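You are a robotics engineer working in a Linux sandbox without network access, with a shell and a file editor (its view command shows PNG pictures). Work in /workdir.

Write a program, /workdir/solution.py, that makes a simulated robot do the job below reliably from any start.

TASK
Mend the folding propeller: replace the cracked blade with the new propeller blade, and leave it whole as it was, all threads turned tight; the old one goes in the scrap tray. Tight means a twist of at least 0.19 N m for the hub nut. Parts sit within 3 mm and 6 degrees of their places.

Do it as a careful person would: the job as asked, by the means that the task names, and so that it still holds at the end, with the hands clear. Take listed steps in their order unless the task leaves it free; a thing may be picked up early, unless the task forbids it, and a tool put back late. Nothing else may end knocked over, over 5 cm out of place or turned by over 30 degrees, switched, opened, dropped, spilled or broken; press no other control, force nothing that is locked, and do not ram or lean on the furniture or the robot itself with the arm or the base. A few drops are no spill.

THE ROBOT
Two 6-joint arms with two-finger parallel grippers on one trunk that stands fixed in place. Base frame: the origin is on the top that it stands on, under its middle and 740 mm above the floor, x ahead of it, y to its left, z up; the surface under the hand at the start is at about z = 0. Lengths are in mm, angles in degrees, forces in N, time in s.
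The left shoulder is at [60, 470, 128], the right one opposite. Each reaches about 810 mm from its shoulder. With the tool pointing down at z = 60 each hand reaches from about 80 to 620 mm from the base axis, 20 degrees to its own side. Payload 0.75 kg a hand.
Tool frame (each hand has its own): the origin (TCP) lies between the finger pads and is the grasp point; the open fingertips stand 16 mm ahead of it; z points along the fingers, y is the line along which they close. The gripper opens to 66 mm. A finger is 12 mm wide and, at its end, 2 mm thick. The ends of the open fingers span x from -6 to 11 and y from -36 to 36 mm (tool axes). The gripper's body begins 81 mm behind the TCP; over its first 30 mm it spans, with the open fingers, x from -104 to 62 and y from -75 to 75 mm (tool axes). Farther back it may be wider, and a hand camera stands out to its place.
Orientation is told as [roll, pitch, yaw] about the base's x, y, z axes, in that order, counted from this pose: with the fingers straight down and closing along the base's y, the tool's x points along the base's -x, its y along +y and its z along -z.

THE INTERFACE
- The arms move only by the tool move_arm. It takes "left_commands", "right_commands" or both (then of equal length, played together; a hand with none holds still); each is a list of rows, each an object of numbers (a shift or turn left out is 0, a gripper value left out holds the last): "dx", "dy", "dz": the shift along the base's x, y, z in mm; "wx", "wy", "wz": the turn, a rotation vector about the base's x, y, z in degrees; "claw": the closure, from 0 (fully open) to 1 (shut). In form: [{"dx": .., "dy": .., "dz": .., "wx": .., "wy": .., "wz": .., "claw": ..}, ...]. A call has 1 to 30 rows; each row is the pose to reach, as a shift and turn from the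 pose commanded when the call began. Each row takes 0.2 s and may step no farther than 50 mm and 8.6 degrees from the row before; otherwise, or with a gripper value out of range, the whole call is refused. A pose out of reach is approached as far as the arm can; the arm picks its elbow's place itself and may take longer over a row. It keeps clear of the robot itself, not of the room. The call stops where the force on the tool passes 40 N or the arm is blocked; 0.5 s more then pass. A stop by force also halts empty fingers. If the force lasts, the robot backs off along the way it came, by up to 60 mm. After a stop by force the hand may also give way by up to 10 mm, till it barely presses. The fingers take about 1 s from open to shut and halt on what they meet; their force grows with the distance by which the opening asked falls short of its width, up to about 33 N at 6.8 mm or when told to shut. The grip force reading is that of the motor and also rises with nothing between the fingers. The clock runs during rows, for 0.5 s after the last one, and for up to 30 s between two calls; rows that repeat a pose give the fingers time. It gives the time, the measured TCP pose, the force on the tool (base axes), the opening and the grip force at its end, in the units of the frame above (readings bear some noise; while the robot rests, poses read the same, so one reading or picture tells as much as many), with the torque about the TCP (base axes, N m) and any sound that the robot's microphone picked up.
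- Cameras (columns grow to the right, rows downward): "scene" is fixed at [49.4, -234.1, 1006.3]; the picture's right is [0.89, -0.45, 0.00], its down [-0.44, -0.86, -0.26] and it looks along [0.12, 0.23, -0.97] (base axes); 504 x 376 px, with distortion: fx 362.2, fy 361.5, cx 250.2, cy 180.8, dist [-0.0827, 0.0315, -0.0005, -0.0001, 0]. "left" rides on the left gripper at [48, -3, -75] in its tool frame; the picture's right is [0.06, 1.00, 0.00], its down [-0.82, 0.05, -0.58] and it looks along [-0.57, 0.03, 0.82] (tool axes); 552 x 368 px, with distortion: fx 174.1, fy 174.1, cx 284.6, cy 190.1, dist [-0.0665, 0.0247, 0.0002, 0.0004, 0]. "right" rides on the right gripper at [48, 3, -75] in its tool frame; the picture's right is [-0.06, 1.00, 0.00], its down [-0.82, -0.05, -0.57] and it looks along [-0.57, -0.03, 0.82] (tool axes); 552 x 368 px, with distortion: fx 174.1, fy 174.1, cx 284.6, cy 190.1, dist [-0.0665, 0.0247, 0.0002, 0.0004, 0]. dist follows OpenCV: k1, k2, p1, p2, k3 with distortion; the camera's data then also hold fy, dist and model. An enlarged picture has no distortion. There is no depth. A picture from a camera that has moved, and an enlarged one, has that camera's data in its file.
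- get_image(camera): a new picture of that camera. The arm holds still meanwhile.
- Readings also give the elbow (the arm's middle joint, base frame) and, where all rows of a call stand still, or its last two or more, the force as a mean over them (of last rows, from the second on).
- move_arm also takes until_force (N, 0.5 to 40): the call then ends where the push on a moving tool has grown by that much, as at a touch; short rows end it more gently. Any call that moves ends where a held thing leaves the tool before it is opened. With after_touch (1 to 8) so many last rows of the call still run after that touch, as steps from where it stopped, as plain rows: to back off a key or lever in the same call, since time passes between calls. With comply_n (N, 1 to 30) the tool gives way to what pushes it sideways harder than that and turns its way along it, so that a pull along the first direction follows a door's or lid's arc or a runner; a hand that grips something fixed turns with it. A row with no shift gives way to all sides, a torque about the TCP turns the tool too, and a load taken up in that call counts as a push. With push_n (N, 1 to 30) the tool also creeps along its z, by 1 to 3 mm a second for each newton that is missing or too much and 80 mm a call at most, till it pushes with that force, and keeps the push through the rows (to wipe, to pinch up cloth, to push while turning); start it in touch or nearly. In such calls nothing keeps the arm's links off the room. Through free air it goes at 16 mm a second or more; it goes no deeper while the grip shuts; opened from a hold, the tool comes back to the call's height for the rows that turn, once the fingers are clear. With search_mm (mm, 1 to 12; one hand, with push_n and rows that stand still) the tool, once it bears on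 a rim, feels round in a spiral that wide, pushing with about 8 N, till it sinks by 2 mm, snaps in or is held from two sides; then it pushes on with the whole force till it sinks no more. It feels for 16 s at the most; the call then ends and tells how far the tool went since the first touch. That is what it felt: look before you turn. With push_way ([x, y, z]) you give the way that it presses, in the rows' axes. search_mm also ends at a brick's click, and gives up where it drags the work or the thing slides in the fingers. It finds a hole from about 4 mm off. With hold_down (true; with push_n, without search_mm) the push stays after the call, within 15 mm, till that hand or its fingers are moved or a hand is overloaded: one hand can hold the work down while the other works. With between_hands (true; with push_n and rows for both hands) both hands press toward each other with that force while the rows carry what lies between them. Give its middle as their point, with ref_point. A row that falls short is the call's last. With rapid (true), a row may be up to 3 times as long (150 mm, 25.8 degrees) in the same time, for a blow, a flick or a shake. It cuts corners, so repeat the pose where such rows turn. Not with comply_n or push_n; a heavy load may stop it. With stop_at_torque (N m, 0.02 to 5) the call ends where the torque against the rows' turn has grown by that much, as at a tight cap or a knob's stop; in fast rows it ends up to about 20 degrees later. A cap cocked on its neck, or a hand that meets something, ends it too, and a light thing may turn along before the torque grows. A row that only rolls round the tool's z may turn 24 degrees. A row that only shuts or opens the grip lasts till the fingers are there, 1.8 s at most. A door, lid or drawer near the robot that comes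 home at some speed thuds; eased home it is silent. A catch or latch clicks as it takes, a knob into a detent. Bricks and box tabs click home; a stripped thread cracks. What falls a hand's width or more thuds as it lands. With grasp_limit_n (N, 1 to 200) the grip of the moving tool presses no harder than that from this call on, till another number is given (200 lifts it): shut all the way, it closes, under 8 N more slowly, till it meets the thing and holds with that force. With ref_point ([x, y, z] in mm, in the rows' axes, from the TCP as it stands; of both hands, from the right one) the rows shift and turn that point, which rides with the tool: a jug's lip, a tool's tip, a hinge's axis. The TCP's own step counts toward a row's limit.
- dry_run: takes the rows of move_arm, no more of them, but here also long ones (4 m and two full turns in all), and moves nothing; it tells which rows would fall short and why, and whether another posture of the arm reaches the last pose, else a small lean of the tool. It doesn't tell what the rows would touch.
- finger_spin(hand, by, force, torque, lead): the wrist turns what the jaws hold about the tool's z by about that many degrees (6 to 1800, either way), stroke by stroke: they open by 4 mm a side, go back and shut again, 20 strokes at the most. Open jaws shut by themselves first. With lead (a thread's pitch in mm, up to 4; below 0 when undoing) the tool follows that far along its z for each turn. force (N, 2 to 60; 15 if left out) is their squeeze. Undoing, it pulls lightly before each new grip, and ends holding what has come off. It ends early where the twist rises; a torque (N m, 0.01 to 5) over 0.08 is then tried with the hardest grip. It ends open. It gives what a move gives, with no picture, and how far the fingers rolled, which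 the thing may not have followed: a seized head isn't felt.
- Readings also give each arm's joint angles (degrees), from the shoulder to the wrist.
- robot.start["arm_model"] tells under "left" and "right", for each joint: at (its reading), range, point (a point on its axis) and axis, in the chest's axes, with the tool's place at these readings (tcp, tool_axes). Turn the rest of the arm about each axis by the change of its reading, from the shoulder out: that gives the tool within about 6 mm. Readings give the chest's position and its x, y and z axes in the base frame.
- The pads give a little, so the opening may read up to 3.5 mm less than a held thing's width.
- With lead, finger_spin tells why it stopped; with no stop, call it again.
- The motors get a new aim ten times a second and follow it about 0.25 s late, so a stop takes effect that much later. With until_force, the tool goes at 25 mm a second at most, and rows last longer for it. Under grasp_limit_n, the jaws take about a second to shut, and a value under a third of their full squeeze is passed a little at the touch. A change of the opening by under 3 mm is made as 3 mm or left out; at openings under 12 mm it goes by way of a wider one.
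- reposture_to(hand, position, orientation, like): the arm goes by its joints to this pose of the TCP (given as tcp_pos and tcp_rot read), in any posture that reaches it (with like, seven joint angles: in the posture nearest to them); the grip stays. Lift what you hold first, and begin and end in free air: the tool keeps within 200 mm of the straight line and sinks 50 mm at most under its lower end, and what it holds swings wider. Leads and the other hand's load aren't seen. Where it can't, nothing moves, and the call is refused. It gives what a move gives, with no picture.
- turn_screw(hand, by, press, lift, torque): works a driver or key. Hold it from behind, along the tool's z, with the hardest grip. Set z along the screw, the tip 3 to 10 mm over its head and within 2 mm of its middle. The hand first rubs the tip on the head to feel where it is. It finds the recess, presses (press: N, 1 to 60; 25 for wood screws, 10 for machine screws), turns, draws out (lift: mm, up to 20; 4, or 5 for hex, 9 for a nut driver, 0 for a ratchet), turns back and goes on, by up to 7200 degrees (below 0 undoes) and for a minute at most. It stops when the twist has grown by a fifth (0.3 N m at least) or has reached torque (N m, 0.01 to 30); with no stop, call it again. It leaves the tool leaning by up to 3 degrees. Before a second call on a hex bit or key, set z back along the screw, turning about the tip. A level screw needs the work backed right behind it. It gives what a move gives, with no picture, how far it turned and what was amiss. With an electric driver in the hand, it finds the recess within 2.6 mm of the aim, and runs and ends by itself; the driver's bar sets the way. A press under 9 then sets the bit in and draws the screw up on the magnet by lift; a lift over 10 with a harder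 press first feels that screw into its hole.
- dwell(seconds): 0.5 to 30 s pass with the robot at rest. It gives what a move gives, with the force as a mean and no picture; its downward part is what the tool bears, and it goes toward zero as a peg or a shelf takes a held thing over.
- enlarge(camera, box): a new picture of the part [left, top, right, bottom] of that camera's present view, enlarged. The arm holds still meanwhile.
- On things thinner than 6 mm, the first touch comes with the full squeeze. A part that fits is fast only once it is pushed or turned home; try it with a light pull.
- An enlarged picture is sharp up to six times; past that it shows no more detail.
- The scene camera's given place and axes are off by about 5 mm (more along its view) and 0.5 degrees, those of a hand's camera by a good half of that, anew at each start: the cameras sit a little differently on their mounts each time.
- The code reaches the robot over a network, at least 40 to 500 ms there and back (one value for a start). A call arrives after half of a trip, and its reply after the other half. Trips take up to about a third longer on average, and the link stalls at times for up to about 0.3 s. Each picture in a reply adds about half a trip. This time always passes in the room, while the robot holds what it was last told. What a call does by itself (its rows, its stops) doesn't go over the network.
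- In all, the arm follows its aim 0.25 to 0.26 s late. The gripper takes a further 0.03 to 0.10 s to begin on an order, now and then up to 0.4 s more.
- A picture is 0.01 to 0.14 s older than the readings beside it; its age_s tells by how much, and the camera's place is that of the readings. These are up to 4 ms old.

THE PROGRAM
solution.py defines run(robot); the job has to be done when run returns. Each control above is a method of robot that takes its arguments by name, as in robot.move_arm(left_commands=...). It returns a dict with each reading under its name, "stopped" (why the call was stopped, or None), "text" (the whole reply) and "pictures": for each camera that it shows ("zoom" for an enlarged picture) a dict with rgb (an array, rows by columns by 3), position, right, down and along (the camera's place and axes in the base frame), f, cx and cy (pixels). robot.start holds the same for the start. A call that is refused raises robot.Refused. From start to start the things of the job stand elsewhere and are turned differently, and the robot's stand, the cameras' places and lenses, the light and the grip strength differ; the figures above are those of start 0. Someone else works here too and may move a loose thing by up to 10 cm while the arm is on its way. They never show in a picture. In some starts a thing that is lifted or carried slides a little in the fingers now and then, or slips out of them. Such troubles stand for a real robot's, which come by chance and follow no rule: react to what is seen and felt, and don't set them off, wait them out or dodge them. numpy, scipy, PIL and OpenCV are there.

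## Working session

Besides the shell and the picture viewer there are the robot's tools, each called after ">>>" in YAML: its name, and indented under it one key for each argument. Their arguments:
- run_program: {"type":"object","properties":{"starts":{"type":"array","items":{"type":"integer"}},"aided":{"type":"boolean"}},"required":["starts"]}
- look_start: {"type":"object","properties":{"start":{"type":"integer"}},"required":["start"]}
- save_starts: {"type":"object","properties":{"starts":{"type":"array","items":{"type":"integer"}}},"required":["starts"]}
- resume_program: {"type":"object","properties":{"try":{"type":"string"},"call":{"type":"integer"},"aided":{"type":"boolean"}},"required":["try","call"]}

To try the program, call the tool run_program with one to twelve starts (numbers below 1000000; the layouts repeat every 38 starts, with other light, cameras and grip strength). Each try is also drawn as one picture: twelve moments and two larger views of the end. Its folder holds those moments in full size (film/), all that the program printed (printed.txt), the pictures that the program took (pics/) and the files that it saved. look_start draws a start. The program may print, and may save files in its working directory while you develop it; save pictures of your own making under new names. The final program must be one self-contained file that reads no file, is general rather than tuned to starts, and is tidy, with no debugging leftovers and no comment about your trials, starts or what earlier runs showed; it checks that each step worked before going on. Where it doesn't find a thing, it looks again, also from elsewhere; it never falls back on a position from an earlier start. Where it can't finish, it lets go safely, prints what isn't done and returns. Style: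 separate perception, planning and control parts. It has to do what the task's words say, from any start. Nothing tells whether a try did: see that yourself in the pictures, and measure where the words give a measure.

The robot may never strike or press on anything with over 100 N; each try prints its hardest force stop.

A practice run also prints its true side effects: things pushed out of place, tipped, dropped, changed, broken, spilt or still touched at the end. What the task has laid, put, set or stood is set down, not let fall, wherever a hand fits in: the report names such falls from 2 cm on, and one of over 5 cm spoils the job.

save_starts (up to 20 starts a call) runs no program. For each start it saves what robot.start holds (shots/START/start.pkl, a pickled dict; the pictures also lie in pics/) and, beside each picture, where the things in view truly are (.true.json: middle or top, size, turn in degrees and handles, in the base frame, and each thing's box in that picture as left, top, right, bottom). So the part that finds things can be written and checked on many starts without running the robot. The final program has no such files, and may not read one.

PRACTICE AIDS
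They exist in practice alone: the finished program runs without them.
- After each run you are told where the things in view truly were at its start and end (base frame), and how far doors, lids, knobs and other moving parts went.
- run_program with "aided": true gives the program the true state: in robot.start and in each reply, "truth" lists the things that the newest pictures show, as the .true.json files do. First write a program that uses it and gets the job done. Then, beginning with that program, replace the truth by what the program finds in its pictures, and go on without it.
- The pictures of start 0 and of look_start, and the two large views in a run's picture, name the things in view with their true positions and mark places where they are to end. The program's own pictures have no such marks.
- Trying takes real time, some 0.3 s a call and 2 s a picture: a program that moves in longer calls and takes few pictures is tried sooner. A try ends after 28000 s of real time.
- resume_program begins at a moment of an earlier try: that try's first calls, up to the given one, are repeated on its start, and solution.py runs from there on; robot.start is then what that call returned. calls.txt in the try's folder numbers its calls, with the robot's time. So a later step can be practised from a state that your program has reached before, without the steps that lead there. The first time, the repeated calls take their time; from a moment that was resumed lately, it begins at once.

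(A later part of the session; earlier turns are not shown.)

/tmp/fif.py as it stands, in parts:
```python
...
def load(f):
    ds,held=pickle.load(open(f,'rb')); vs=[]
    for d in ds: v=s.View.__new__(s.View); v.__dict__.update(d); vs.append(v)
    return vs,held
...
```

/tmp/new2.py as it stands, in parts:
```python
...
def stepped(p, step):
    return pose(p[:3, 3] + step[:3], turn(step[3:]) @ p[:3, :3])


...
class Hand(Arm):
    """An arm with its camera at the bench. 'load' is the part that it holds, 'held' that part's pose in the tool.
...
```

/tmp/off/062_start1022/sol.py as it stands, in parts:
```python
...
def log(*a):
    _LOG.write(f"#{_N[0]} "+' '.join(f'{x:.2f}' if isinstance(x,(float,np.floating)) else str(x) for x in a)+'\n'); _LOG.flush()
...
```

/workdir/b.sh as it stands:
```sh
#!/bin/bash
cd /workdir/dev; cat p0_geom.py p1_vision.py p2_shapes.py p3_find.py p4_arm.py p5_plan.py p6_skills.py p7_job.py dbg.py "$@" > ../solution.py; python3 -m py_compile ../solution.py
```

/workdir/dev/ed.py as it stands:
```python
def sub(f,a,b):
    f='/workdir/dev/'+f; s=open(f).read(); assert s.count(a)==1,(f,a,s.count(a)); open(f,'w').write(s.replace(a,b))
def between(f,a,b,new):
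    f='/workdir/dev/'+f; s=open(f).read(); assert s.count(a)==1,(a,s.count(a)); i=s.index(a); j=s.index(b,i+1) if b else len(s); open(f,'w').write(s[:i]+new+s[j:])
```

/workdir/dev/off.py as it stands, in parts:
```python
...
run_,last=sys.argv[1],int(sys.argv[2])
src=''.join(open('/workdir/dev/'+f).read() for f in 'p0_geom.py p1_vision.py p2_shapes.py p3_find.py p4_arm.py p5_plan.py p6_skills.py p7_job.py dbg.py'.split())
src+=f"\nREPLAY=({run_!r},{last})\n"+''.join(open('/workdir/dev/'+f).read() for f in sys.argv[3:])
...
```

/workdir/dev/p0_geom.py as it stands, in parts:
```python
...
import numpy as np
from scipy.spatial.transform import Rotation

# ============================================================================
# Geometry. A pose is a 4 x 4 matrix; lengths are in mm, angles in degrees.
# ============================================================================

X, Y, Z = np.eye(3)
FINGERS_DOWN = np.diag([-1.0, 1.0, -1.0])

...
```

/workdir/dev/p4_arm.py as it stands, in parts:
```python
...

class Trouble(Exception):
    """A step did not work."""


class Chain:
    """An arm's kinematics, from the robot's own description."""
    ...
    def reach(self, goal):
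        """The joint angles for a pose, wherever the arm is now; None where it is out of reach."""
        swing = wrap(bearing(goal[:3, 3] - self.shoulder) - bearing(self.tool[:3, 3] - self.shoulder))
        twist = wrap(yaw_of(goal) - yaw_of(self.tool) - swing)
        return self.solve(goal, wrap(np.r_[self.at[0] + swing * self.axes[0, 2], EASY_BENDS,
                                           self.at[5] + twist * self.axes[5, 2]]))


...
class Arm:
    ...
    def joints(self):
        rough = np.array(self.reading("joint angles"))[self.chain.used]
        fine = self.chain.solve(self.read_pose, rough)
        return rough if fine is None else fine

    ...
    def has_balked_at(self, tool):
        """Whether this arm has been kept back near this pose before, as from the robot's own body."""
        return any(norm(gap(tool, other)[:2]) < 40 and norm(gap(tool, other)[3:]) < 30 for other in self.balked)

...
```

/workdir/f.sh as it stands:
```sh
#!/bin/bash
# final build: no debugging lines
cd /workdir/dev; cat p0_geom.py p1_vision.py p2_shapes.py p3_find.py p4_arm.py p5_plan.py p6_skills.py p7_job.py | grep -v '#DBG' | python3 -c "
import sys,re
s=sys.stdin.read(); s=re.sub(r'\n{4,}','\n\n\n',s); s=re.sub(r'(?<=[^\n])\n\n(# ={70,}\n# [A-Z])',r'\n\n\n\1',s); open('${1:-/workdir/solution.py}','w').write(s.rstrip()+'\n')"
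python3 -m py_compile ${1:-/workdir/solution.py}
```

```bash
cd /workdir; cat dev/p5*.py
```

```text
# ============================================================================
# Planning: which hand takes a part and how, by which way, and to where
# ============================================================================

CARRY_HEIGHT, EASY_REACH, MOST_EFFORT = 135.0, 440.0, 15.0
# How far the hand, and a parked part, keep from the axis of the robot's mast.
MAST_CLEARANCE, MAST_BERTH = 55.0, 190.0
HAND_OUTLINE = np.array([(x, side * y, -81.0) for side in (1, -1) for x, y in
                         [(-104, 0), (-98, 35), (-55, 62), (-25, 75), (25, 75), (62, 45), (80, 0), (-20 * side, 0)]])
WRIST_OUTLINE = np.vstack([HAND_OUTLINE, HAND_OUTLINE - 45 * Z, ring(45, -230, count=6)])
# Sections of a finger: its z in the tool, its ends in x, and its thickness.
FINGER_SECTIONS = [(16, -1, 9, 2), (6, -5, 10, 8), (-4, -8, 12, 14), (-24, -14, 16, 22), (-50, -20, 20, 32)]
# A round part that is let go at this tilt rocks onto its base.
ROCKING_TILT = 24.0
# A blade that is to be turned over is taken at the first slant, and stood on its tip at the second.
ROOT_SLANT, PAST_UPRIGHT = 20.0, 15.0
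# Where a part may be set down, in the stand's frame.
PARKING_XS, PARKING_YS = (*range(-150, -80, 15), *range(90, 220, 15)), range(-240, 241, 20)


def hand_points(opening):
    """Points on the fingers, at this opening, and on the gripper's body."""
    fingers = [(x, side * (opening / 2 + out), z) for z, *ends, thick in FINGER_SECTIONS
               for x in ends for out in (0, thick) for side in (1, -1)]
    return np.vstack([fingers, HAND_OUTLINE])


def joint_strain(joints):
    """How stretched, folded or twisted an arm is: 0 at ease, infinite out of reach."""
    if joints is None:
        return np.inf
    elbow, bend, roll = joints[[2, 4, 5]]
    return (max(55 - elbow, 0) ** 2 / 100 + max(elbow - 142, 0) ** 2 / 15 + max(25 - bend, 0) ** 2 / 20
            + max(abs(roll) - 120, 0) ** 2 / 200)


def strain(arm, tool):
    return joint_strain(arm.chain.reach(tool)) + 10 * arm.has_balked_at(tool)


def effort(arm, tool):
    """The strain at a pose and above it."""
    return (strain(arm, tool) + strain(arm, at_height(tool, CARRY_HEIGHT))) / 2


def within_reach(arm, tool):
    """The pose itself or, near the end of the arm's reach, that pose with the fingers leaning outward."""
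    axis = unit(np.cross(tool[:3, 3] - arm.chain.shoulder, Z))
    for lean in range(0, 31, 3):
        leaning = stepped(tool, np.r_[0, 0, 0, lean * axis])
        joints = arm.chain.reach(leaning)
        if joints is not None and joints[2] > 18:
            return leaning
    return tool


def aloft(arm, tool):
    """The pose raised till the whole hand is above the things on the table, and drawn away from the robot's mast."""
    lowest = carry(tool, np.vstack([HAND_OUTLINE, FINGERTIP]))[:, 2].min()
    tool, away = shifted(tool, max(CARRY_HEIGHT - FINGERTIP[2] - lowest, 0) * Z), unit(tool[:3, 3] * (1, 1, 0))
    for _ in range(30):
        if np.linalg.norm(carry(tool, HAND_OUTLINE)[:, :2], axis=1).min() < MAST_CLEARANCE:
            tool = shifted(tool, 5 * away)
    return within_reach(arm, tool)


def facing(part, place, yaw):
    """Of the poses in which a part looks the same, the one nearest to this yaw; on its side, the one with y level."""
    if part.on_side(place) and not part.period:
        return pose(place[:3, 3], turn(bearing(place[:3, 2]) * Z) @ turn(tilt_of(place) * Y))
    twist = yaw - yaw_of(place)
    return place @ flat_pose((0, 0, 0), twist - (wrap(twist, part.period) if part.period else 0))


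def grips(part):
    """The tool's poses on a part, each with a price.

    A blade may be taken from either end. Blades, and round parts on the table, may be taken at a slant. A part
    on its side is taken with the tool leaning towards its top, an inverted blade by the middle of its root."""
    if part.on_side(part.pose):
        middle, tilt = min(part.points[:, 2].max() / 2, 14.0) * Z, tilt_of(part.pose)
        half = (tilt - ROCKING_TILT) / 2
        return [(price, pose(middle, turn((lean - tilt) * Y)) @ tool_pose((0, 0, 0), flip) @ pose(3 * Z - PAD))
                for price, lean, flip in ((0, half - 5, 0), (0, half + 5, 180), (60, 0, 0), (60, 0, 180))]
    if part.inverted:
        return [(0, pose(ROOT_MIDDLE, turn(-ROOT_SLANT * Y)) @ tool_pose((1.5, 0, -0.5), flip) @ pose(-PAD))
                for flip in (0, 180)]
    if part.is_blade:
        ways = [(flip / 180 + slant / 5, flip, slant) for flip in (0, 180) for slant in (0, 8, 15)]
    else:
        ways = [(0, 0, 0)] if part.mounted or part.period else [(0, 0, 0), (20, 0, 24), (20, 0, -24)]
    return [(price, tool_pose(part.grip) @ pose(PAD, turn(flip * Z) @ turn(-slant * Y)) @ pose(-PAD))
            for price, flip, slant in ways]


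def clash(bench, relief, tool, opening):
    """How deep the hand would reach into the job's things or into the robot itself."""
    points = carry(tool, hand_points(opening))
    return bench.room.clash(relief, points) + 3 * bench.room.into_robot(points)


def hindrance(bench, relief, part, place):
    """How deep the hand would reach into other things with the best grip on a part that lies at this pose."""
    return min(clash(bench, relief, place @ grip, part.width + 20) for _, grip in grips(part))


def crowding(bench, part, tool):
    """How much room the hand and its open fingers lack round a part on the table."""
    feet = np.array([(0, side * (part.width / 2 + out), 16) for side in (-1, 1) for out in (14, 26)])
    lack = np.maximum(5 - bench.space(carry(tool, feet), part), 0).sum()
    return lack + bench.room.intrusion(carry(tool, HAND_OUTLINE)) / 4


def plan_grip(arms, bench, part, places):
    """The arm and the grip that most easily take a part and, if they can, bring it to one of the places.

    Also gives the part's pose as that grip counts it. Of equally good arms, the first is chosen."""
    options, relief = [], bench.relief(part)
    for rank, arm in enumerate(arms):
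        yaw = yaw_of(bench.stand) + arm.home_yaw
        for twist in (0,) if part.mounted or part.is_blade else range(-135, 181, 45):
            start = facing(part, part.pose, yaw + twist)
            for price, grip in grips(part):
                tool = start @ grip
                price += effort(arm, tool) + (0 if part.is_blade else 3 * rank + abs(twist) / 15)
                if not part.mounted:
                    price += crowding(bench, part, tool) + 3 * clash(bench, relief, tool, part.width + 20)
                price += min([MOST_EFFORT] + [effort(arm, facing(part, place, yaw) @ grip) for place in places])
                options.append((price, arm, grip, start))
    price, arm, grip, start = min(options, key=lambda option: option[0])
    log('grip', part.name, arm.side, six(grip), six(start), price)  #DBG
    if np.isinf(price):
        raise Trouble(f"no hand can reach the {part.name}")
    return arm, grip, start


def plan_route(arm, room, start, goal, load):
    """The price and the waypoints of the clearest level way between two poses; load is in the tool's frame."""
    first, last = arm.chain.reach(start), arm.chain.reach(goal)
    if first is None or last is None:
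        return np.inf, [goal]
    midway = arm.chain.forward((first + last) / 2)[0][:3, :3]
    if max(norm(gap(goal, start)[3:]), abs(last[5] - first[5])) < 120:
        midway = stepped(start, gap(goal, start) / 2)[:3, :3]
    a, b = start[:3, 3], goal[:3, 3]
    outline, options = np.vstack([HAND_OUTLINE, load]), []
    for corner in ((a + b) / 2, np.r_[a[0], b[1:]], np.r_[b[0], a[1], b[2]]):
        for route in ([pose(corner, midway), goal],
                      [pose(a, midway), pose(a, goal[:3, :3]), pose(corner, goal[:3, :3]), goal],
                      [pose(corner, start[:3, :3]), pose(b, start[:3, :3]), pose(b, midway), goal]):
            line = line_through([start, *route], 20, 8)
            price = len(line) / 10 + room.intrusion(np.vstack([carry(tool, outline) for tool in line]))
            options.append((price + max(strain(arm, tool) for tool in [*line[::4], *route]), route))
    return min(options, key=lambda option: option[0])


def poking(arm, bench, relief, point):
    """The price and the pose of the tool with the tips of its shut fingers at this point.

    Beside the robot's mast, the tool may lean away from it."""
    yaw, axis, options = yaw_of(bench.stand) + arm.home_yaw, unit(np.cross(Z, point)), []
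    for twist, lean in product(range(-135, 181, 45), (0, 20, 35) if norm(point[:2]) < MAST_BERTH else (0,)):
        tool = stepped(tool_pose(point, yaw + twist), np.r_[0, 0, 0, lean * axis]) @ pose(-FINGERTIP)
        options.append((abs(twist) / 45 + lean / 4 + 3 * clash(bench, relief, tool, 0) + effort(arm, tool), tool))
    return min(options, key=lambda option: option[0])


def plan_drag(arm, bench, part):
    """The tool's pose with its shut fingers on a flat part, and the shift that draws the part out into the open."""
    relief, ends = bench.relief(part), (45, 130) if part.is_blade else (-13, 13)
    pokes = [poking(arm, bench, relief, carry(part.pose, (x, 0, part.sight))) for x in np.linspace(*ends, 4)]
    tool = min(pokes, key=lambda poke: 3 * poke[0] - abs((inverse(bench.stand) @ poke[1])[0, 3]))[1]
    outline = carry(part.pose, part.footprint)

    def price(shift):
        blocked = sum(bench.room.lookup(relief, outline + step).mean() + bench.room.intrusion(outline + step) / 2
                      + clash(bench, relief, shifted(tool, step), 0) for step in np.linspace(shift / 5, shift, 5))
        hindered = hindrance(bench, relief, part, shifted(part.pose, shift))
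        space = np.minimum(bench.space(outline + shift, part), 35).mean()
        return blocked + 3 * min(hindered, 8) + strain(arm, shifted(tool, shift)) + norm(shift) / 10 - space

    shift = min([*ring(60, 0, count=16), *ring(110, 0, count=16)], key=price)
    log('drag', six(tool), shift)  #DBG
    return tool, shift


def plan_topple(arm, bench, part):
    """The tool's pose with its shut fingers beside a flat part that stands on edge, and the shift that fells it."""
    relief, middle = bench.relief(part), carry(part.pose, part.points.mean(0))
    across = unit(part.pose[:3, 2] * (1, 1, 0))
    pushes = [(poking(arm, bench, relief, middle - 22 * way + 6 * Z)[1], 36 * way) for way in (across, -across)]

    def price(push):
        tool, shift = push
        blocked = clash(bench, relief, tool, 0) + clash(bench, relief, shifted(tool, shift), 0)
        return 3 * blocked - min(bench.space((middle + shift)[None], part)[0], 35)

    log('topple', six(min(pushes, key=price)[0]), min(pushes, key=price)[1])  #DBG
    return min(pushes, key=price)


def plan_side_views(arm, bench, part):
    """The tool's poses from which its camera sees a loose blade's sides, the best one first."""
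    relief, target = bench.relief(part), carry(part.pose, 50 * X)
    tools = [aloft(arm, tool_pose((*target[:2], CARRY_HEIGHT), yaw_of(part.pose) + side) @ pose(back * X))
             for side in (90, -90) for back in (100, 70)]

    def price(tool):
        hidden = bench.room.clash(relief, np.linspace(target, (tool @ arm.mount)[:3, 3], 40)[2:])
        return strain(arm, tool) + hidden + bench.room.intrusion(carry(tool, HAND_OUTLINE))

    return sorted((tool for tool in tools if price(tool) < np.inf), key=price)


def turnover(grip):
    """The tool's way that turns a blade over its tip, which stays at the origin; the root ends on the x axis."""
    def root(angle, rise=0.0):
        return turn(angle * Y) @ Z * BLADE_LENGTH + ROOT_MIDDLE + rise * Z

    grip = pose(-ROOT_MIDDLE) @ grip
    swing = [pose(root(PAST_UPRIGHT, 20), turn(angle * Y)) for angle in np.linspace(0, 90 + PAST_UPRIGHT, 8)]
    descent = [pose(root(angle), turn(lean * Y))
               for angle, lean in np.linspace((PAST_UPRIGHT, 90 + PAST_UPRIGHT), (90, ROOT_SLANT), 8)]
    return [place @ grip for place in swing], [place @ grip for place in descent]


def plan_turnover(arm, bench):
    """The tool's swing and descent that turn its load over on the bare table, and the pose in which it then lies."""
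    part, relief = arm.load, bench.relief(arm.load)
    swing, descent = turnover(inverse(arm.held))
    berth = cv2.dilate(relief, disc(6))
    spine, spots = np.outer(np.linspace(-10, BLADE_LENGTH, 9), X), []
    for x, y, yaw in product(PARKING_XS[::2], PARKING_YS[::2], range(0, 360, 30)):
        middle = bench.stand @ flat_pose((x, y, 0), yaw)
        tip = middle @ pose(-BLADE_MIDDLE * X)
        space = bench.space(carry(tip, spine), part).min()
        if space > 25:
            spots.append((norm(gap(middle, arm.pose)[:2]) / 40 + max(55 - space, 0) / 4, tip))
    best, best_price = None, 100.0
    for price, tip in sorted(spots, key=lambda spot: spot[0]):
        joints = arm.chain.reach(tip @ swing[0])
        for tool in (tip @ tool for tool in swing + descent):
            if joints is None or price > best_price:
                break
            joints = arm.chain.solve(tool, joints)
            wrist = carry(tool, WRIST_OUTLINE)
            room = clash(bench, relief, tool, part.width) + bench.room.intrusion(wrist)
            room += 2 * bench.room.clash(berth, wrist - 20 * Z)
            price += (joint_strain(joints) + room) / 4
        if joints is not None and price < best_price:
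            best, best_price = tip, price
    if best is None:
        raise Trouble(f"there is no room to turn the {part.name} over")
    log('turnover', six(best), best_price, len(spots))  #DBG
    return [best @ tool for tool in swing], [best @ tool for tool in descent], best @ flat_pose(BLADE_LENGTH * X, 180)


def resting_poses(arm):
    """The poses about a point on the table in which an arm can leave its load.

    A part that it took lying on its side is brought so near upright that it rocks onto its base, or else is laid
    down again another way round."""
    part, slant = arm.load, 180 - tilt_of(arm.held)
    if part.period or slant < 30:
        return [flat_pose((0, 0, 0), yaw_of(tool_pose((0, 0, 0), arm.home_yaw) @ arm.held))]
    if slant > tilt_of(part.toppled) - 15:
        outward = bearing(arm.pose[:3, 3] - arm.chain.shoulder)
        return [flat_pose((0, 0, 0), outward + yaw) @ part.toppled for yaw in (135, 180, 225)]
    tipped = pose(part.width / 2 * np.sin(np.radians(ROCKING_TILT)) * Z, turn(ROCKING_TILT * Y))
    return [flat_pose((0, 0, 0), yaw) @ tipped for yaw in range(0, 360, 45)]


def plan_parking(arm, taker, bench):
    """A pose for an arm's load on the bare table: near the stand, clear of the rest, and easy for the taker."""
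    part, grip, relief = arm.load, inverse(arm.held), bench.relief(arm.load)
    spine = np.outer(np.linspace(*np.sort(part.points[:, 0])[[0, -1]] + (13, -13), 7), X)
    parked = [other.pose[:2, 3] for other in bench.others(part) if not other.mounted]
    options = []
    for x, y, resting in product(PARKING_XS, PARKING_YS, resting_poses(arm)):
        place = bench.stand @ shifted(resting, (x, y, 0))
        space = bench.space(carry(place, spine), part).min()
        if space > 35 and all(norm(place[:2, 3] - other) > 78 for other in parked):
            swept = np.vstack([carry(tool, HAND_OUTLINE) for tool in line_through([arm.pose, place @ grip], 20, 8)])
            stretch = max(norm(gap(place, pose(taker.chain.shoulder))[:2]) - EASY_REACH, 0)
            cramp = max(48 - space, 0) / 2 + max(MAST_BERTH - norm(place[:2, 3]), 0) / 5
            price = np.hypot(x, y) / 20 + cramp + stretch / 10 + bench.room.intrusion(swept)
            options.append((price + 3 * clash(bench, relief, place @ grip, part.width + 16), place))
    options = [(price + effort(arm, place @ grip), place) for price, place in options]
    price, place = min(options, key=lambda option: option[0], default=(np.inf, None))
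    if np.isinf(price):
        raise Trouble(f"there is no room to put the {part.name} down")
    log('parking', part.name, six(inverse(bench.stand) @ place), six(place)[:2], price)  #DBG
    return place


def tray_places(tray):
    """The two poses in which a blade lies along the middle of the tray."""
    return [tray @ flat_pose(TRAY_FLOOR * Z, yaw) @ pose(-BLADE_MIDDLE * X) for yaw in (0, 180)]
```

```bash
cd /workdir/dev; cat off.py | head -40; cat replay.py; python3 - <<'E'
from ed import sub
sub('p5_plan.py','''        joints = arm.chain.reach(leaning)
        if joints is not None and joints[2] > 18:''','''        joints = arm.chain.reach(stepped(leaning, -arm.tool_error))
        if joints is not None and joints[2] > 18:''')
sub('p4_arm.py','''            if joints is None:
                raise Trouble(f"the {self.side} hand cannot reach''','''            if joints is None:
                self.balked.append(goal)
                raise Trouble(f"the {self.side} hand cannot reach''')
sub('p4_arm.py','''"""Whether this arm has been kept back near this pose before, as from the robot's own body."""''','''"""Whether this arm has been kept back near this pose before, by its reach or by the robot's own body."""''')
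E
grep -c "cannot reach" ../runs/0[4-6]*/log.txt | grep -v ':0'; grep -l "cannot reach" ../runs/*/printed.txt
```

```text
# offline replay: python3 off.py RUN LASTCALL  (needs a debug build in /tmp/offsol.py)
import sys,os,subprocess
run_,last=sys.argv[1],int(sys.argv[2])
src=''.join(open('/workdir/dev/'+f).read() for f in 'p0_geom.py p1_vision.py p2_shapes.py p3_find.py p4_arm.py p5_plan.py p6_skills.py p7_job.py dbg.py'.split())
src+=f"\nREPLAY=({run_!r},{last})\n"+''.join(open('/workdir/dev/'+f).read() for f in sys.argv[3:])
D='/tmp/off/'+run_; os.makedirs(D,exist_ok=True); os.chdir(D); os.system('rm -rf '+D+'/*')
open('sol.py','w').write(src); sys.path.insert(0,'.')
import sol
class R:
    start=None
    class Refused(Exception): pass
    def __getattr__(s,n): raise SystemExit
sol.run(R())
# usage: replay.py RUN upto [solution] [hookfile]
import sys,os
os.makedirs('/tmp/rp',exist_ok=True); os.chdir('/tmp/rp')
RUN,N=sys.argv[1],int(sys.argv[2])
src=sys.argv[3] if len(sys.argv)>3 and sys.argv[3]!='-' else f'/workdir/runs/{RUN}/solution.py'
exec(compile(open(src).read(),src,'exec'))
REPLAY=(RUN,N); KEEP=False
class End(BaseException): pass
class Stub:
    class Refused(Exception): pass
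    start=None
    def __getattr__(s,n):
        def f(**k): raise End()
        return f
def done(): pass
if len(sys.argv)>4: exec(open(sys.argv[4]).read())
try: run(Stub())
except End: pass
../runs/041_start111/log.txt:2
../runs/044_start127/log.txt:7
../runs/051_start142/log.txt:1
../runs/063_start310/log.txt:9
../runs/065_start1026/log.txt:27
../runs/021_start1/printed.txt
../runs/021_start5/printed.txt
../runs/021_start7/printed.txt
../runs/026_start76/printed.txt
../runs/027_start20/printed.txt
../runs/027_start22/printed.txt
../runs/027_start31/printed.txt
../runs/041_start111/printed.txt
../runs/044_start127/printed.txt
../runs/051_start142/printed.txt
../runs/063_start310/printed.txt
../runs/065_start1026/printed.txt
```

```bash
cd /workdir/dev; cat > x9.py <<'E'
_tb=Hand.take_bearing
def tb(self,*a):
    _tb(self,*a); print(_N[0],self.side,'jerr',self.joint_error,'terr',self.tool_error,'joints',self.joints)
Hand.take_bearing=tb
E
python3 off.py 065_start1026 206 x9.py 2>&1 | tail -5; grep -E "TROUBLE" ../runs/041_start111/log.txt ../runs/044_start127/log.txt ../runs/051_start142/log.txt | cut -c1-170
cd ..; python3 - <<'E'
import pickle,glob,os,collections
out=[]
for d in sorted(glob.glob('/workdir/runs/0[4-6]*_start*')):
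    if not os.path.exists(d+'/rec.pkl'): continue
    L=open(d+'/log.txt').read().split('\n'); R=None; step=''
    for l in L:
        if '=====' in l: step=l
        if 'fit the new blade' in step and ' slid ' in l:
            R=R or pickle.load(open(d+'/rec.pkl','rb')); n=int(l.split()[0][1:]); s=l.split()[2]
            while s+'_joint angles' not in R[n][2]: n-=1
            out.append((R[n][2][s+'_joint angles'][3],os.path.basename(d),s,int(d.split('start')[1])%38))
print(sorted(out)[:25])
E
```

```text
154 right jerr [ 0.37  2.56 -2.94 -1.38  1.99  1.99] terr [ 0.56  2.27  0.78 -0.21  0.08  0.01] joints [ 67.77  10.69  93.93   1.79  73.11 -23.38]
157 right jerr [ 0.38  2.36 -2.82 -1.57  2.07  2.11] terr [ 0.45  2.15  0.49 -0.2   0.08  0.01] joints [ 68.13  13.78  97.78   1.43  66.88 -23.77]
166 right jerr [ 0.39  2.38 -2.84 -1.41  2.    2.14] terr [ 0.46  2.16  0.48 -0.2   0.08  0.01] joints [ 67.93  13.98  98.61   1.71  65.52 -23.72]
206 left jerr [ 0.01 -1.92  2.7   2.31 -3.32  3.7 ] terr [-2.71  8.96 -3.1  -0.8  -0.34 -0.03] joints [ 73.83  53.44  26.99  -0.34  99.05 -21.97]
Could not fit the new blade: the left hand cannot reach [213. -83. 103.].
../runs/041_start111/log.txt:#181 TROUBLE the left arm did not get there: stopped in row 5 (left hand): the held thing left the tool; the commanded pose is now the measur
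../runs/041_start111/log.txt:#232 TROUBLE the left arm did not get there: stopped in row 1 (left hand): the force on the tool passed its limit at 40 N (the readings are f
../runs/041_start111/log.txt:#268 TROUBLE the left arm did not get there: stopped in row 1 (left hand): the force on the tool passed its limit at 54 N (the readings are f
../runs/041_start111/log.txt:#324 TROUBLE the left hand cannot reach [389. -90.  58.] 657.70
../runs/041_start111/log.txt:#328 TROUBLE the left hand cannot reach [390. -91. 135.] 667.60
../runs/044_start127/log.txt:#122 TROUBLE the left arm did not get there: stopped in row 15 (left hand): the held thing left the tool; the commanded pose is now the measu
../runs/044_start127/log.txt:#232 TROUBLE the left hand cannot reach [ 83. 219. 135.] 401.00
../runs/044_start127/log.txt:#239 TROUBLE the left hand cannot reach [ 83. 220. 136.] 406.80
../runs/044_start127/log.txt:#246 TROUBLE the left hand cannot reach [ 84. 220. 135.] 412.70
../runs/044_start127/log.txt:#253 TROUBLE the left hand cannot reach [ 84. 220. 136.] 418.60
../runs/044_start127/log.txt:#260 TROUBLE the left hand cannot reach [ 83. 220. 135.] 424.60
../runs/044_start127/log.txt:#267 TROUBLE the left hand cannot reach [ 84. 221. 136.] 430.60
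../runs/044_start127/log.txt:#274 TROUBLE the left hand cannot reach [ 84. 219. 135.] 436.30
../runs/051_start142/log.txt:#165 TROUBLE the held thing left the tool 322.80
../runs/051_start142/log.txt:#196 TROUBLE the right arm did not get there: stopped in row 1 (right hand): the force on the tool passed its limit at 40 N (the readings are
../runs/051_start142/log.txt:#217 TROUBLE the right hand cannot reach [199.  50.  66.] 456.00
../runs/051_start142/log.txt:#311 TROUBLE the held thing left the tool 664.50
[(34.1, '063_start311', 'left', 7), (36.2, '062_start1022', 'left', 34), (38.2, '063_start315', 'left', 11), (40.2, '064_start319', 'left', 15), (40.3, '064_start319', 'left', 15), (40.8, '053_start190', 'left', 0), (41.0, '057_start228', 'left', 0), (41.1, '064_start319', 'left', 15), (41.1, '064_start319', 'left', 15), (43.6, '062_start1026', 'left', 0), (43.9, '061_start1026', 'left', 0), (44.4, '061_start304', 'left', 0), (44.5, '054_start185', 'left', 33), (45.9, '056_start224', 'left', 34), (46.7, '045_start129', 'left', 15), (46.7, '061_start300', 'left', 34), (47.3, '045_start124', 'left', 10), (47.5, '061_start304', 'left', 0), (47.7, '045_start129', 'left', 15), (48.4, '046_start139', 'left', 25), (48.6, '061_start304', 'left', 0), (48.6, '064_start320', 'left', 16), (49.2, '063_start317', 'left', 13), (49.6, '051_start162', 'left', 10), (50.1, '063_start312', 'left', 8)]
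```

```bash
cd /workdir; echo "REPLAY=('065_start1026',206)" > dev/rp.py; ./b.sh rp.py; sed -n '205,208p' runs/065_start1026/calls.txt | cut -c1-150
```

```text
205 319.3 s get_image
206 319.5 s enlarge
207 320.6 s reposture_to
208 321.5 s reposture_to
```

>>> resume_program:
  try: "065_start1026"
  call: 206
  aided: true

```text
start 1026: the program ran to its end; ended at 717 s after 335 calls; force stops 0; side effects: none; picture: runs/066_start1026/film.png
truly, at the start (base frame, mm): propeller blade middle [175.0, 293.0, 28.0], turned 37.0 degrees; propeller blade middle [215.0, 53.0, 49.0], turned 90.0 degrees; clamp bar middle [215.0, -50.0, 57.0], turned -90.0 degrees; spinner middle [215.0, -50.0, 85.0], turned -90.0 degrees; cracked blade middle [215.0, -153.0, 49.0], turned -90.0 degrees; scrap tray top [170.0, -275.0, 4.0], turned -95.0 degrees; scrap tray middle [170.0, -275.0, 14.0], turned -95.0 degrees; leaflet middle [545.0, -91.0, 133.0], turned -92.0 degrees; blade rest middle [173.0, 292.0, 12.0], turned -53.0 degrees; parts bin middle [550.0, 290.0, 30.0], turned -90.0 degrees; copper link middle [-20.0, -250.0, 8.0], turned -90.0 degrees
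truly, at the end (base frame, mm): propeller blade middle [215.0, -153.0, 49.0], turned -90.0 degrees; propeller blade middle [215.0, 53.0, 49.0], turned 90.0 degrees; clamp bar middle [215.0, -50.0, 57.0], turned -90.0 degrees; hub nut middle [215.0, -50.0, 69.0], turned 167.0 degrees; spinner middle [215.0, -50.0, 85.0], turned -91.0 degrees; cracked blade middle [168.0, -275.0, 8.0], turned 174.0 degrees; scrap tray top [170.0, -275.0, 4.0], turned -95.0 degrees; field case middle [570.0, -480.0, 38.0], turned -90.0 degrees; parts bin middle [550.0, 460.0, 30.0], turned -90.0 degrees; scrap tray middle [170.0, -275.0, 14.0], turned -95.0 degrees; blade rest middle [173.0, 292.0, 12.0], turned -53.0 degrees; parts bin middle [550.0, 290.0, 30.0], turned -90.0 degrees
Could not fit the new blade: the left hand cannot reach [213. -83. 103.].
Could not fit the new blade: the new blade is not on its seat.
The propeller is mended.
```

```bash
cd /workdir; sed -n '/#206 TROUBLE/,/fit the clamp bar/p' runs/066_start1026/log.txt | grep -v -E '   fit|press|bearing' | cut -c1-200 | grep -v -E 'truth (cracked|blade rest|scrap)'
```

```text
#206 TROUBLE the left hand cannot reach [213. -83. 103.] 319.20
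#206    truth propeller blade [211.0, -145.0, 103.0] -90.00 2
#206    truth propeller blade [215.0, 53.0, 49.0] 90.00 0
#206    truth clamp bar [362.0, -167.0, 5.0] -90.00 0
#206    truth hub nut [128.0, -152.0, 8.0] -108.00 0
#206    truth spinner [303.0, -111.0, 23.0] -90.00 0
#206    truth copper link [-20.0, -250.0, 8.0] -90.00 0
#206    truth leaflet [545.0, -91.0, 133.0] -92.00 0
#206    truth field case [570.0, -480.0, 38.0] -90.00 0
#210 parking new blade [150.   120.     0.     0.     0.   -87.71] [364.78  82.24] 28.70
#213    unsure [ 0.22  0.13 -1.12  0.26  3.04 -0.04] 0.59 1.26
#213 load new blade [22.22 -0.66 14.78 -1.04 -2.86 -2.26] [-0.49  0.16 -0.59 -0.05 -0.19  0.03] 0.49 147 [0.04 0.03 0.16 0.25 0.28 0.3 ]
#222 down left [365.8   59.99  15.62  -1.22   2.83 -89.85] F [-1.4, 3.5, 17.1] T [0.17, 0.19, 0.05] w 18.50 g 33.10 t 368.40
#225 grip new blade left [18.52  0.   17.85  0.   -8.    0.  ] [364.77  82.91   1.97  -0.07   0.02 -87.54] 12.41
#228 find new blade [0.39, 0.38, 0.31, 0.28, 0.28, 0.26]
#228    truth propeller blade [369.0, -6.0, 4.0] -88.00 0
#228    truth propeller blade [215.0, 53.0, 49.0] 90.00 0
#232 close new blade [363.19  82.43  -4.29  -1.09  -0.56 -89.13] [ 0.59  0.81  4.79 -1.17  0.74 -0.42] 0.43 157 [0.06 0.11 0.29 0.98 0.54 0.16]
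#238 shut on new blade left [365.28  63.98  15.85  -1.09  -9.32 -88.92] F [0.5, -1.3, 0.7] T [-0.19, -0.28, 0.06] w 17.80 g 33.30 t 387.20
#241    unsure [ 0.9  -0.12 -3.11 -0.1   1.96 -0.15] 0.53 1.26
#241 load new blade [22.29 -0.13 13.83 -0.02  8.84  0.03] [ 0.79 -0.13 -3.08 -0.04  0.07 -0.01] 0.53 156 [0.03 0.03 0.12 0.27 0.29 0.3 ]
#244    unsure [-1.48  0.1   2.54 -0.51 -6.06  0.12] 0.43 1.87
#244 load new blade [21.3  -0.05 16.36 -0.1   8.81  0.03] [-0.99  0.08  2.53 -0.08 -0.03  0.01] 0.44 129 [0.11 0.04 0.25 0.29 0.3  0.3 ]
#247    unsure [ 0.79  0.02 -0.69 -0.1   1.43  0.19] 0.53 1.96
#247 load new blade [21.96 -0.05 16.08 -0.16  8.85  0.02] [ 0.66 -0.01 -0.29 -0.06  0.04 -0.01] 0.51 151 [0.06 0.04 0.27 0.28 0.3  0.3 ]
#250    unsure [-1.14  0.13  0.79 -0.56 -5.95  0.08] 0.46 1.69
#250 load new blade [21.49 -0.02 16.92 -0.17  8.84  0.01] [-0.46  0.03  0.85 -0.01 -0.01 -0.01] 0.46 135 [0.1  0.04 0.26 0.29 0.3  0.3 ]
#259    unsure [ 0.56  0.02 -1.05 -0.34  2.2  -0.11] 0.52 1.84
#259 load new blade [21.88 -0.05 16.13 -0.21  8.87 -0.  ] [ 0.38 -0.03 -0.8  -0.04  0.04 -0.01] 0.52 152 [0.07 0.04 0.26 0.28 0.3  0.3 ]
#259 line up [ 1.15 -1.53  0.18  0.22 -0.69 -0.24]
#266    unsure [ 0.12  0.03 -0.07  0.09  1.22  0.12] 0.50 2.00
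#266 load new blade [21.87 -0.03 16.4  -0.24  8.91 -0.02] [-0.01  0.02  0.27 -0.03  0.03 -0.01] 0.48 141 [0.07 0.04 0.28 0.29 0.3  0.3 ]
#266 line up [-0.56  0.12 -0.52  0.65 -0.27 -0.25]
#269    unsure [ 0.03  0.   -0.42 -0.    1.34  0.08] 0.50 1.98
#269 load new blade [21.77 -0.04 16.15 -0.28  8.94 -0.03] [-0.1  -0.01 -0.25 -0.04  0.04 -0.01] 0.49 147 [0.08 0.04 0.25 0.28 0.3  0.3 ]
#269 slid left [214.82 -82.65  74.18  -0.44  -8.96 -90.  ] F [-2.3, 8.3, 3.5] T [0.15, 0.12, 0.02] w 17.80 g 33.10 t 411.90
#269    miss [ 0.12 -0.08  5.16  0.01 -0.17  0.03]
#270    miss [ 0.2   0.11  0.93 -0.06  0.35  0.22]
#275 seat new blade (45.0,) [ 0.2  -0.9  41.28  0.15  0.01  1.46] 0.32 124
#275 wing [ 0.63 -0.11 -0.02 -0.01  0.44  1.62] 0.11 18
#275 TROUBLE the new blade is not on its seat 418.40
#275    truth propeller blade [215.0, -153.0, 49.0] -90.00 0
#275    truth propeller blade [215.0, 53.0, 49.0] 90.00 0
#275    truth clamp bar [362.0, -167.0, 5.0] -90.00 0
#275    truth hub nut [128.0, -152.0, 8.0] -108.00 0
#275    truth spinner [303.0, -111.0, 23.0] -90.00 0
#275    truth copper link [-20.0, -250.0, 8.0] -90.00 0
#275    truth leaflet [545.0, -91.0, 133.0] -92.00 0
#275    truth field case [570.0, -480.0, 38.0] -90.00 0
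#286 seat new blade (np.float64(45.0), np.float64(51.0), np.float64(57.0)) [ 0.07  0.16 44.44  0.16  0.22  0.05] 0.78 221
#286 wing [ 0.39 -0.09 -0.25  0.15 -0.04 -0.25] 1.00 76
#286 on stand [-0.01  0.26 -0.76  0.42  0.97  0.13]
#286 ===== keep the good blade in its place 437.30
#291 seat good blade (np.float64(45.0), np.float64(51.0), np.float64(57.0)) [-0.39 -0.01 46.19 -0.16  0.16 -0.34] 0.83 290
#291 wing [-0.    0.07  1.   -0.64 -0.28 -0.11] 0.97 154
#291 on stand [-0.47 -0.01  1.27 -0.19  1.09 -0.39]
#291 ===== fit the clamp bar 441.30
```

```bash
cd /workdir; ./f.sh; cp solution.py old/final_b.py; cp -r dev old/dev_ctx15; wc -l solution.py; md5sum solution.py; awk 'length>120{print FILENAME": "FNR": "length}' solution.py; grep -nE 'DBG|log\(|keep\(|truth|pickle|open\(|imwrite|st\(self|traceback|_T\[' solution.py; python3 -m pyflakes solution.py 2>&1 | head; python3 - <<'E'
import ast,re,collections
s=open('/workdir/solution.py').read(); t=ast.parse(s)
names=set()
for n in ast.walk(t):
    if isinstance(n,(ast.FunctionDef,ast.ClassDef)): names.add(n.name)
for n in t.body:
    if isinstance(n,ast.Assign):
        for x in ast.walk(n):
            if isinstance(x,ast.Name) and isinstance(x.ctx,ast.Store): names.add(x.id)
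    if isinstance(n,(ast.Import,ast.ImportFrom)):
        for a in n.names: names.add(a.asname or a.name)
print('used once:',[n for n in names if len(re.findall(r'\b'+n+r'\b',s))<2])
import builtins
defined=set(dir(builtins))|names|{x.id for x in ast.walk(t) if isinstance(x,ast.Name) and isinstance(x.ctx,ast.Store)}|{a.arg for a in ast.walk(t) if isinstance(a,ast.arg)}|{h.name for h in ast.walk(t) if isinstance(h,ast.ExceptHandler)}
print('undefined:',{x.id for x in ast.walk(t) if isinstance(x,ast.Name) and x.id not in defined})
E
grep -n '#' solution.py | grep -v '====' | cut -c1-130
```

```text
2103 solution.py
d591163647e0bf420f3b7d59947a3385  solution.py
131:    logs = np.log(rgb + 6.0)
291:        kept = self.keep(points) if self.keep else slice(None)
1676:    def easiest(self, places):
1869:    def nearest(self, place, hands=None):
python3.13: No module named pyflakes
used once: []
undefined: set()
22:# Geometry. A pose is a 4 x 4 matrix; lengths are in mm, angles in degrees.
118:# Perception: pictures, colours, and fitting a shape's outline to a picture
122:# The blue and the red chroma of yellow, orange, wood and white.
445:# Perception: the shapes of the things. The stand's origin is on the table under
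446:# the shaft, its y along the blades; a part's origin is under its middle (a
447:# blade's under its hole), with x along the part.
501:# A finger's silhouette, in the tool's frame with the jaws shut.
563:# Perception: finding things
802:# Control: the arms
1090:# Planning: which hand takes a part and how, by which way, and to where
1094:# How far the hand, and a parked part, keep from the axis of the robot's mast.
1099:# Sections of a finger: its z in the tool, its ends in x, and its thickness.
1101:# A round part that is let go at this tilt rocks onto its base.
1103:# A blade that is to be turned over is taken at the first slant, and stood on its tip at the second.
1105:# Where a part may be set down, in the stand's frame.
1385:# Control: what a hand can do
1394:# Twists as the wrist reads them, in N m; its own friction adds about 0.05.
1410:    # --- Seeing ---
1542:    # --- Going about ---
1577:    # --- Taking and leaving ---
1705:    # --- Fitting ---
1761:    # --- Turning the nut ---
1848:# The job
```

```bash
cd /workdir/dev; python3 - <<'E'
from ed import sub
sub('p4_arm.py','''class Trouble(Exception):
    """A step did not work."""


''','')
sub('p0_geom.py','''from scipy.spatial.transform import Rotation

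''','''from scipy.spatial.transform import Rotation


class Trouble(Exception):
    """A step did not work."""


''')
E
cd ..; sed -i 's/p4_arm.py p5_plan.py/p5_plan.py p4_arm.py/' b.sh f.sh dev/off.py; ./f.sh; cp solution.py old/final_b.py; rm -rf old/dev_ctx15; cp -r dev old/dev_ctx15; md5sum solution.py; sed -n 1,34p solution.py; grep -n -B3 -A3 -E '^# (Planning|Control|The job)' solution.py | cut -c1-100; python3 -c "import solution; print('ok')"
```

```text
44bc5440e7191260b1d62bdb521269f5  solution.py
"""Mends the folding propeller.

The spinner, the hub nut and the clamp bar are taken off and set aside, the cracked blade is laid in the scrap
tray, the new blade goes on its pin, and the hub is built up again with the nut turned tight.

Perception fits the things' outlines to the pictures; the stand serves as the landmark by which each hand learns
where it truly is. Planning chooses hands, grips, ways and places. Control moves the arms, and checks each step by
sight and by feel. A step that fails is tried again from a fresh look.
"""

import copy
from collections import namedtuple
from contextlib import suppress
from itertools import product

import cv2
import numpy as np
from scipy.spatial.transform import Rotation


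class Trouble(Exception):
    """A step did not work."""


# ============================================================================
# Geometry. A pose is a 4 x 4 matrix; lengths are in mm, angles in degrees.
# ============================================================================

X, Y, Z = np.eye(3)
FINGERS_DOWN = np.diag([-1.0, 1.0, -1.0])


def turn(vector):
    return Rotation.from_rotvec(np.asarray(vector, float), degrees=True).as_matrix()
803-
804-
805-# ============================================================================
806:# Planning: which hand takes a part and how, by which way, and to where
807-# ============================================================================
808-
809-CARRY_HEIGHT, EASY_REACH, MOST_EFFORT = 135.0, 440.0, 15.0
--
1098-
1099-
1100-# ============================================================================
1101:# Control: the arms
1102-# ============================================================================
1103-
1104-JOINT_PLAY = np.array([0.17, 1.1, 0.5, 0.17, 0.3, 0.27])
--
1382-
1383-
1384-# ============================================================================
1385:# Control: what a hand can do
1386-# ============================================================================
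1387-
1388-HUB_OUTLINE = lathe([(33, 38), (14, 85)])
--
1845-
1846-
1847-# ============================================================================
1848:# The job
1849-# ============================================================================
1850-
1851-LOOKOUTS = [(200, 150, 230), (200, 380, 230)]
ok
```

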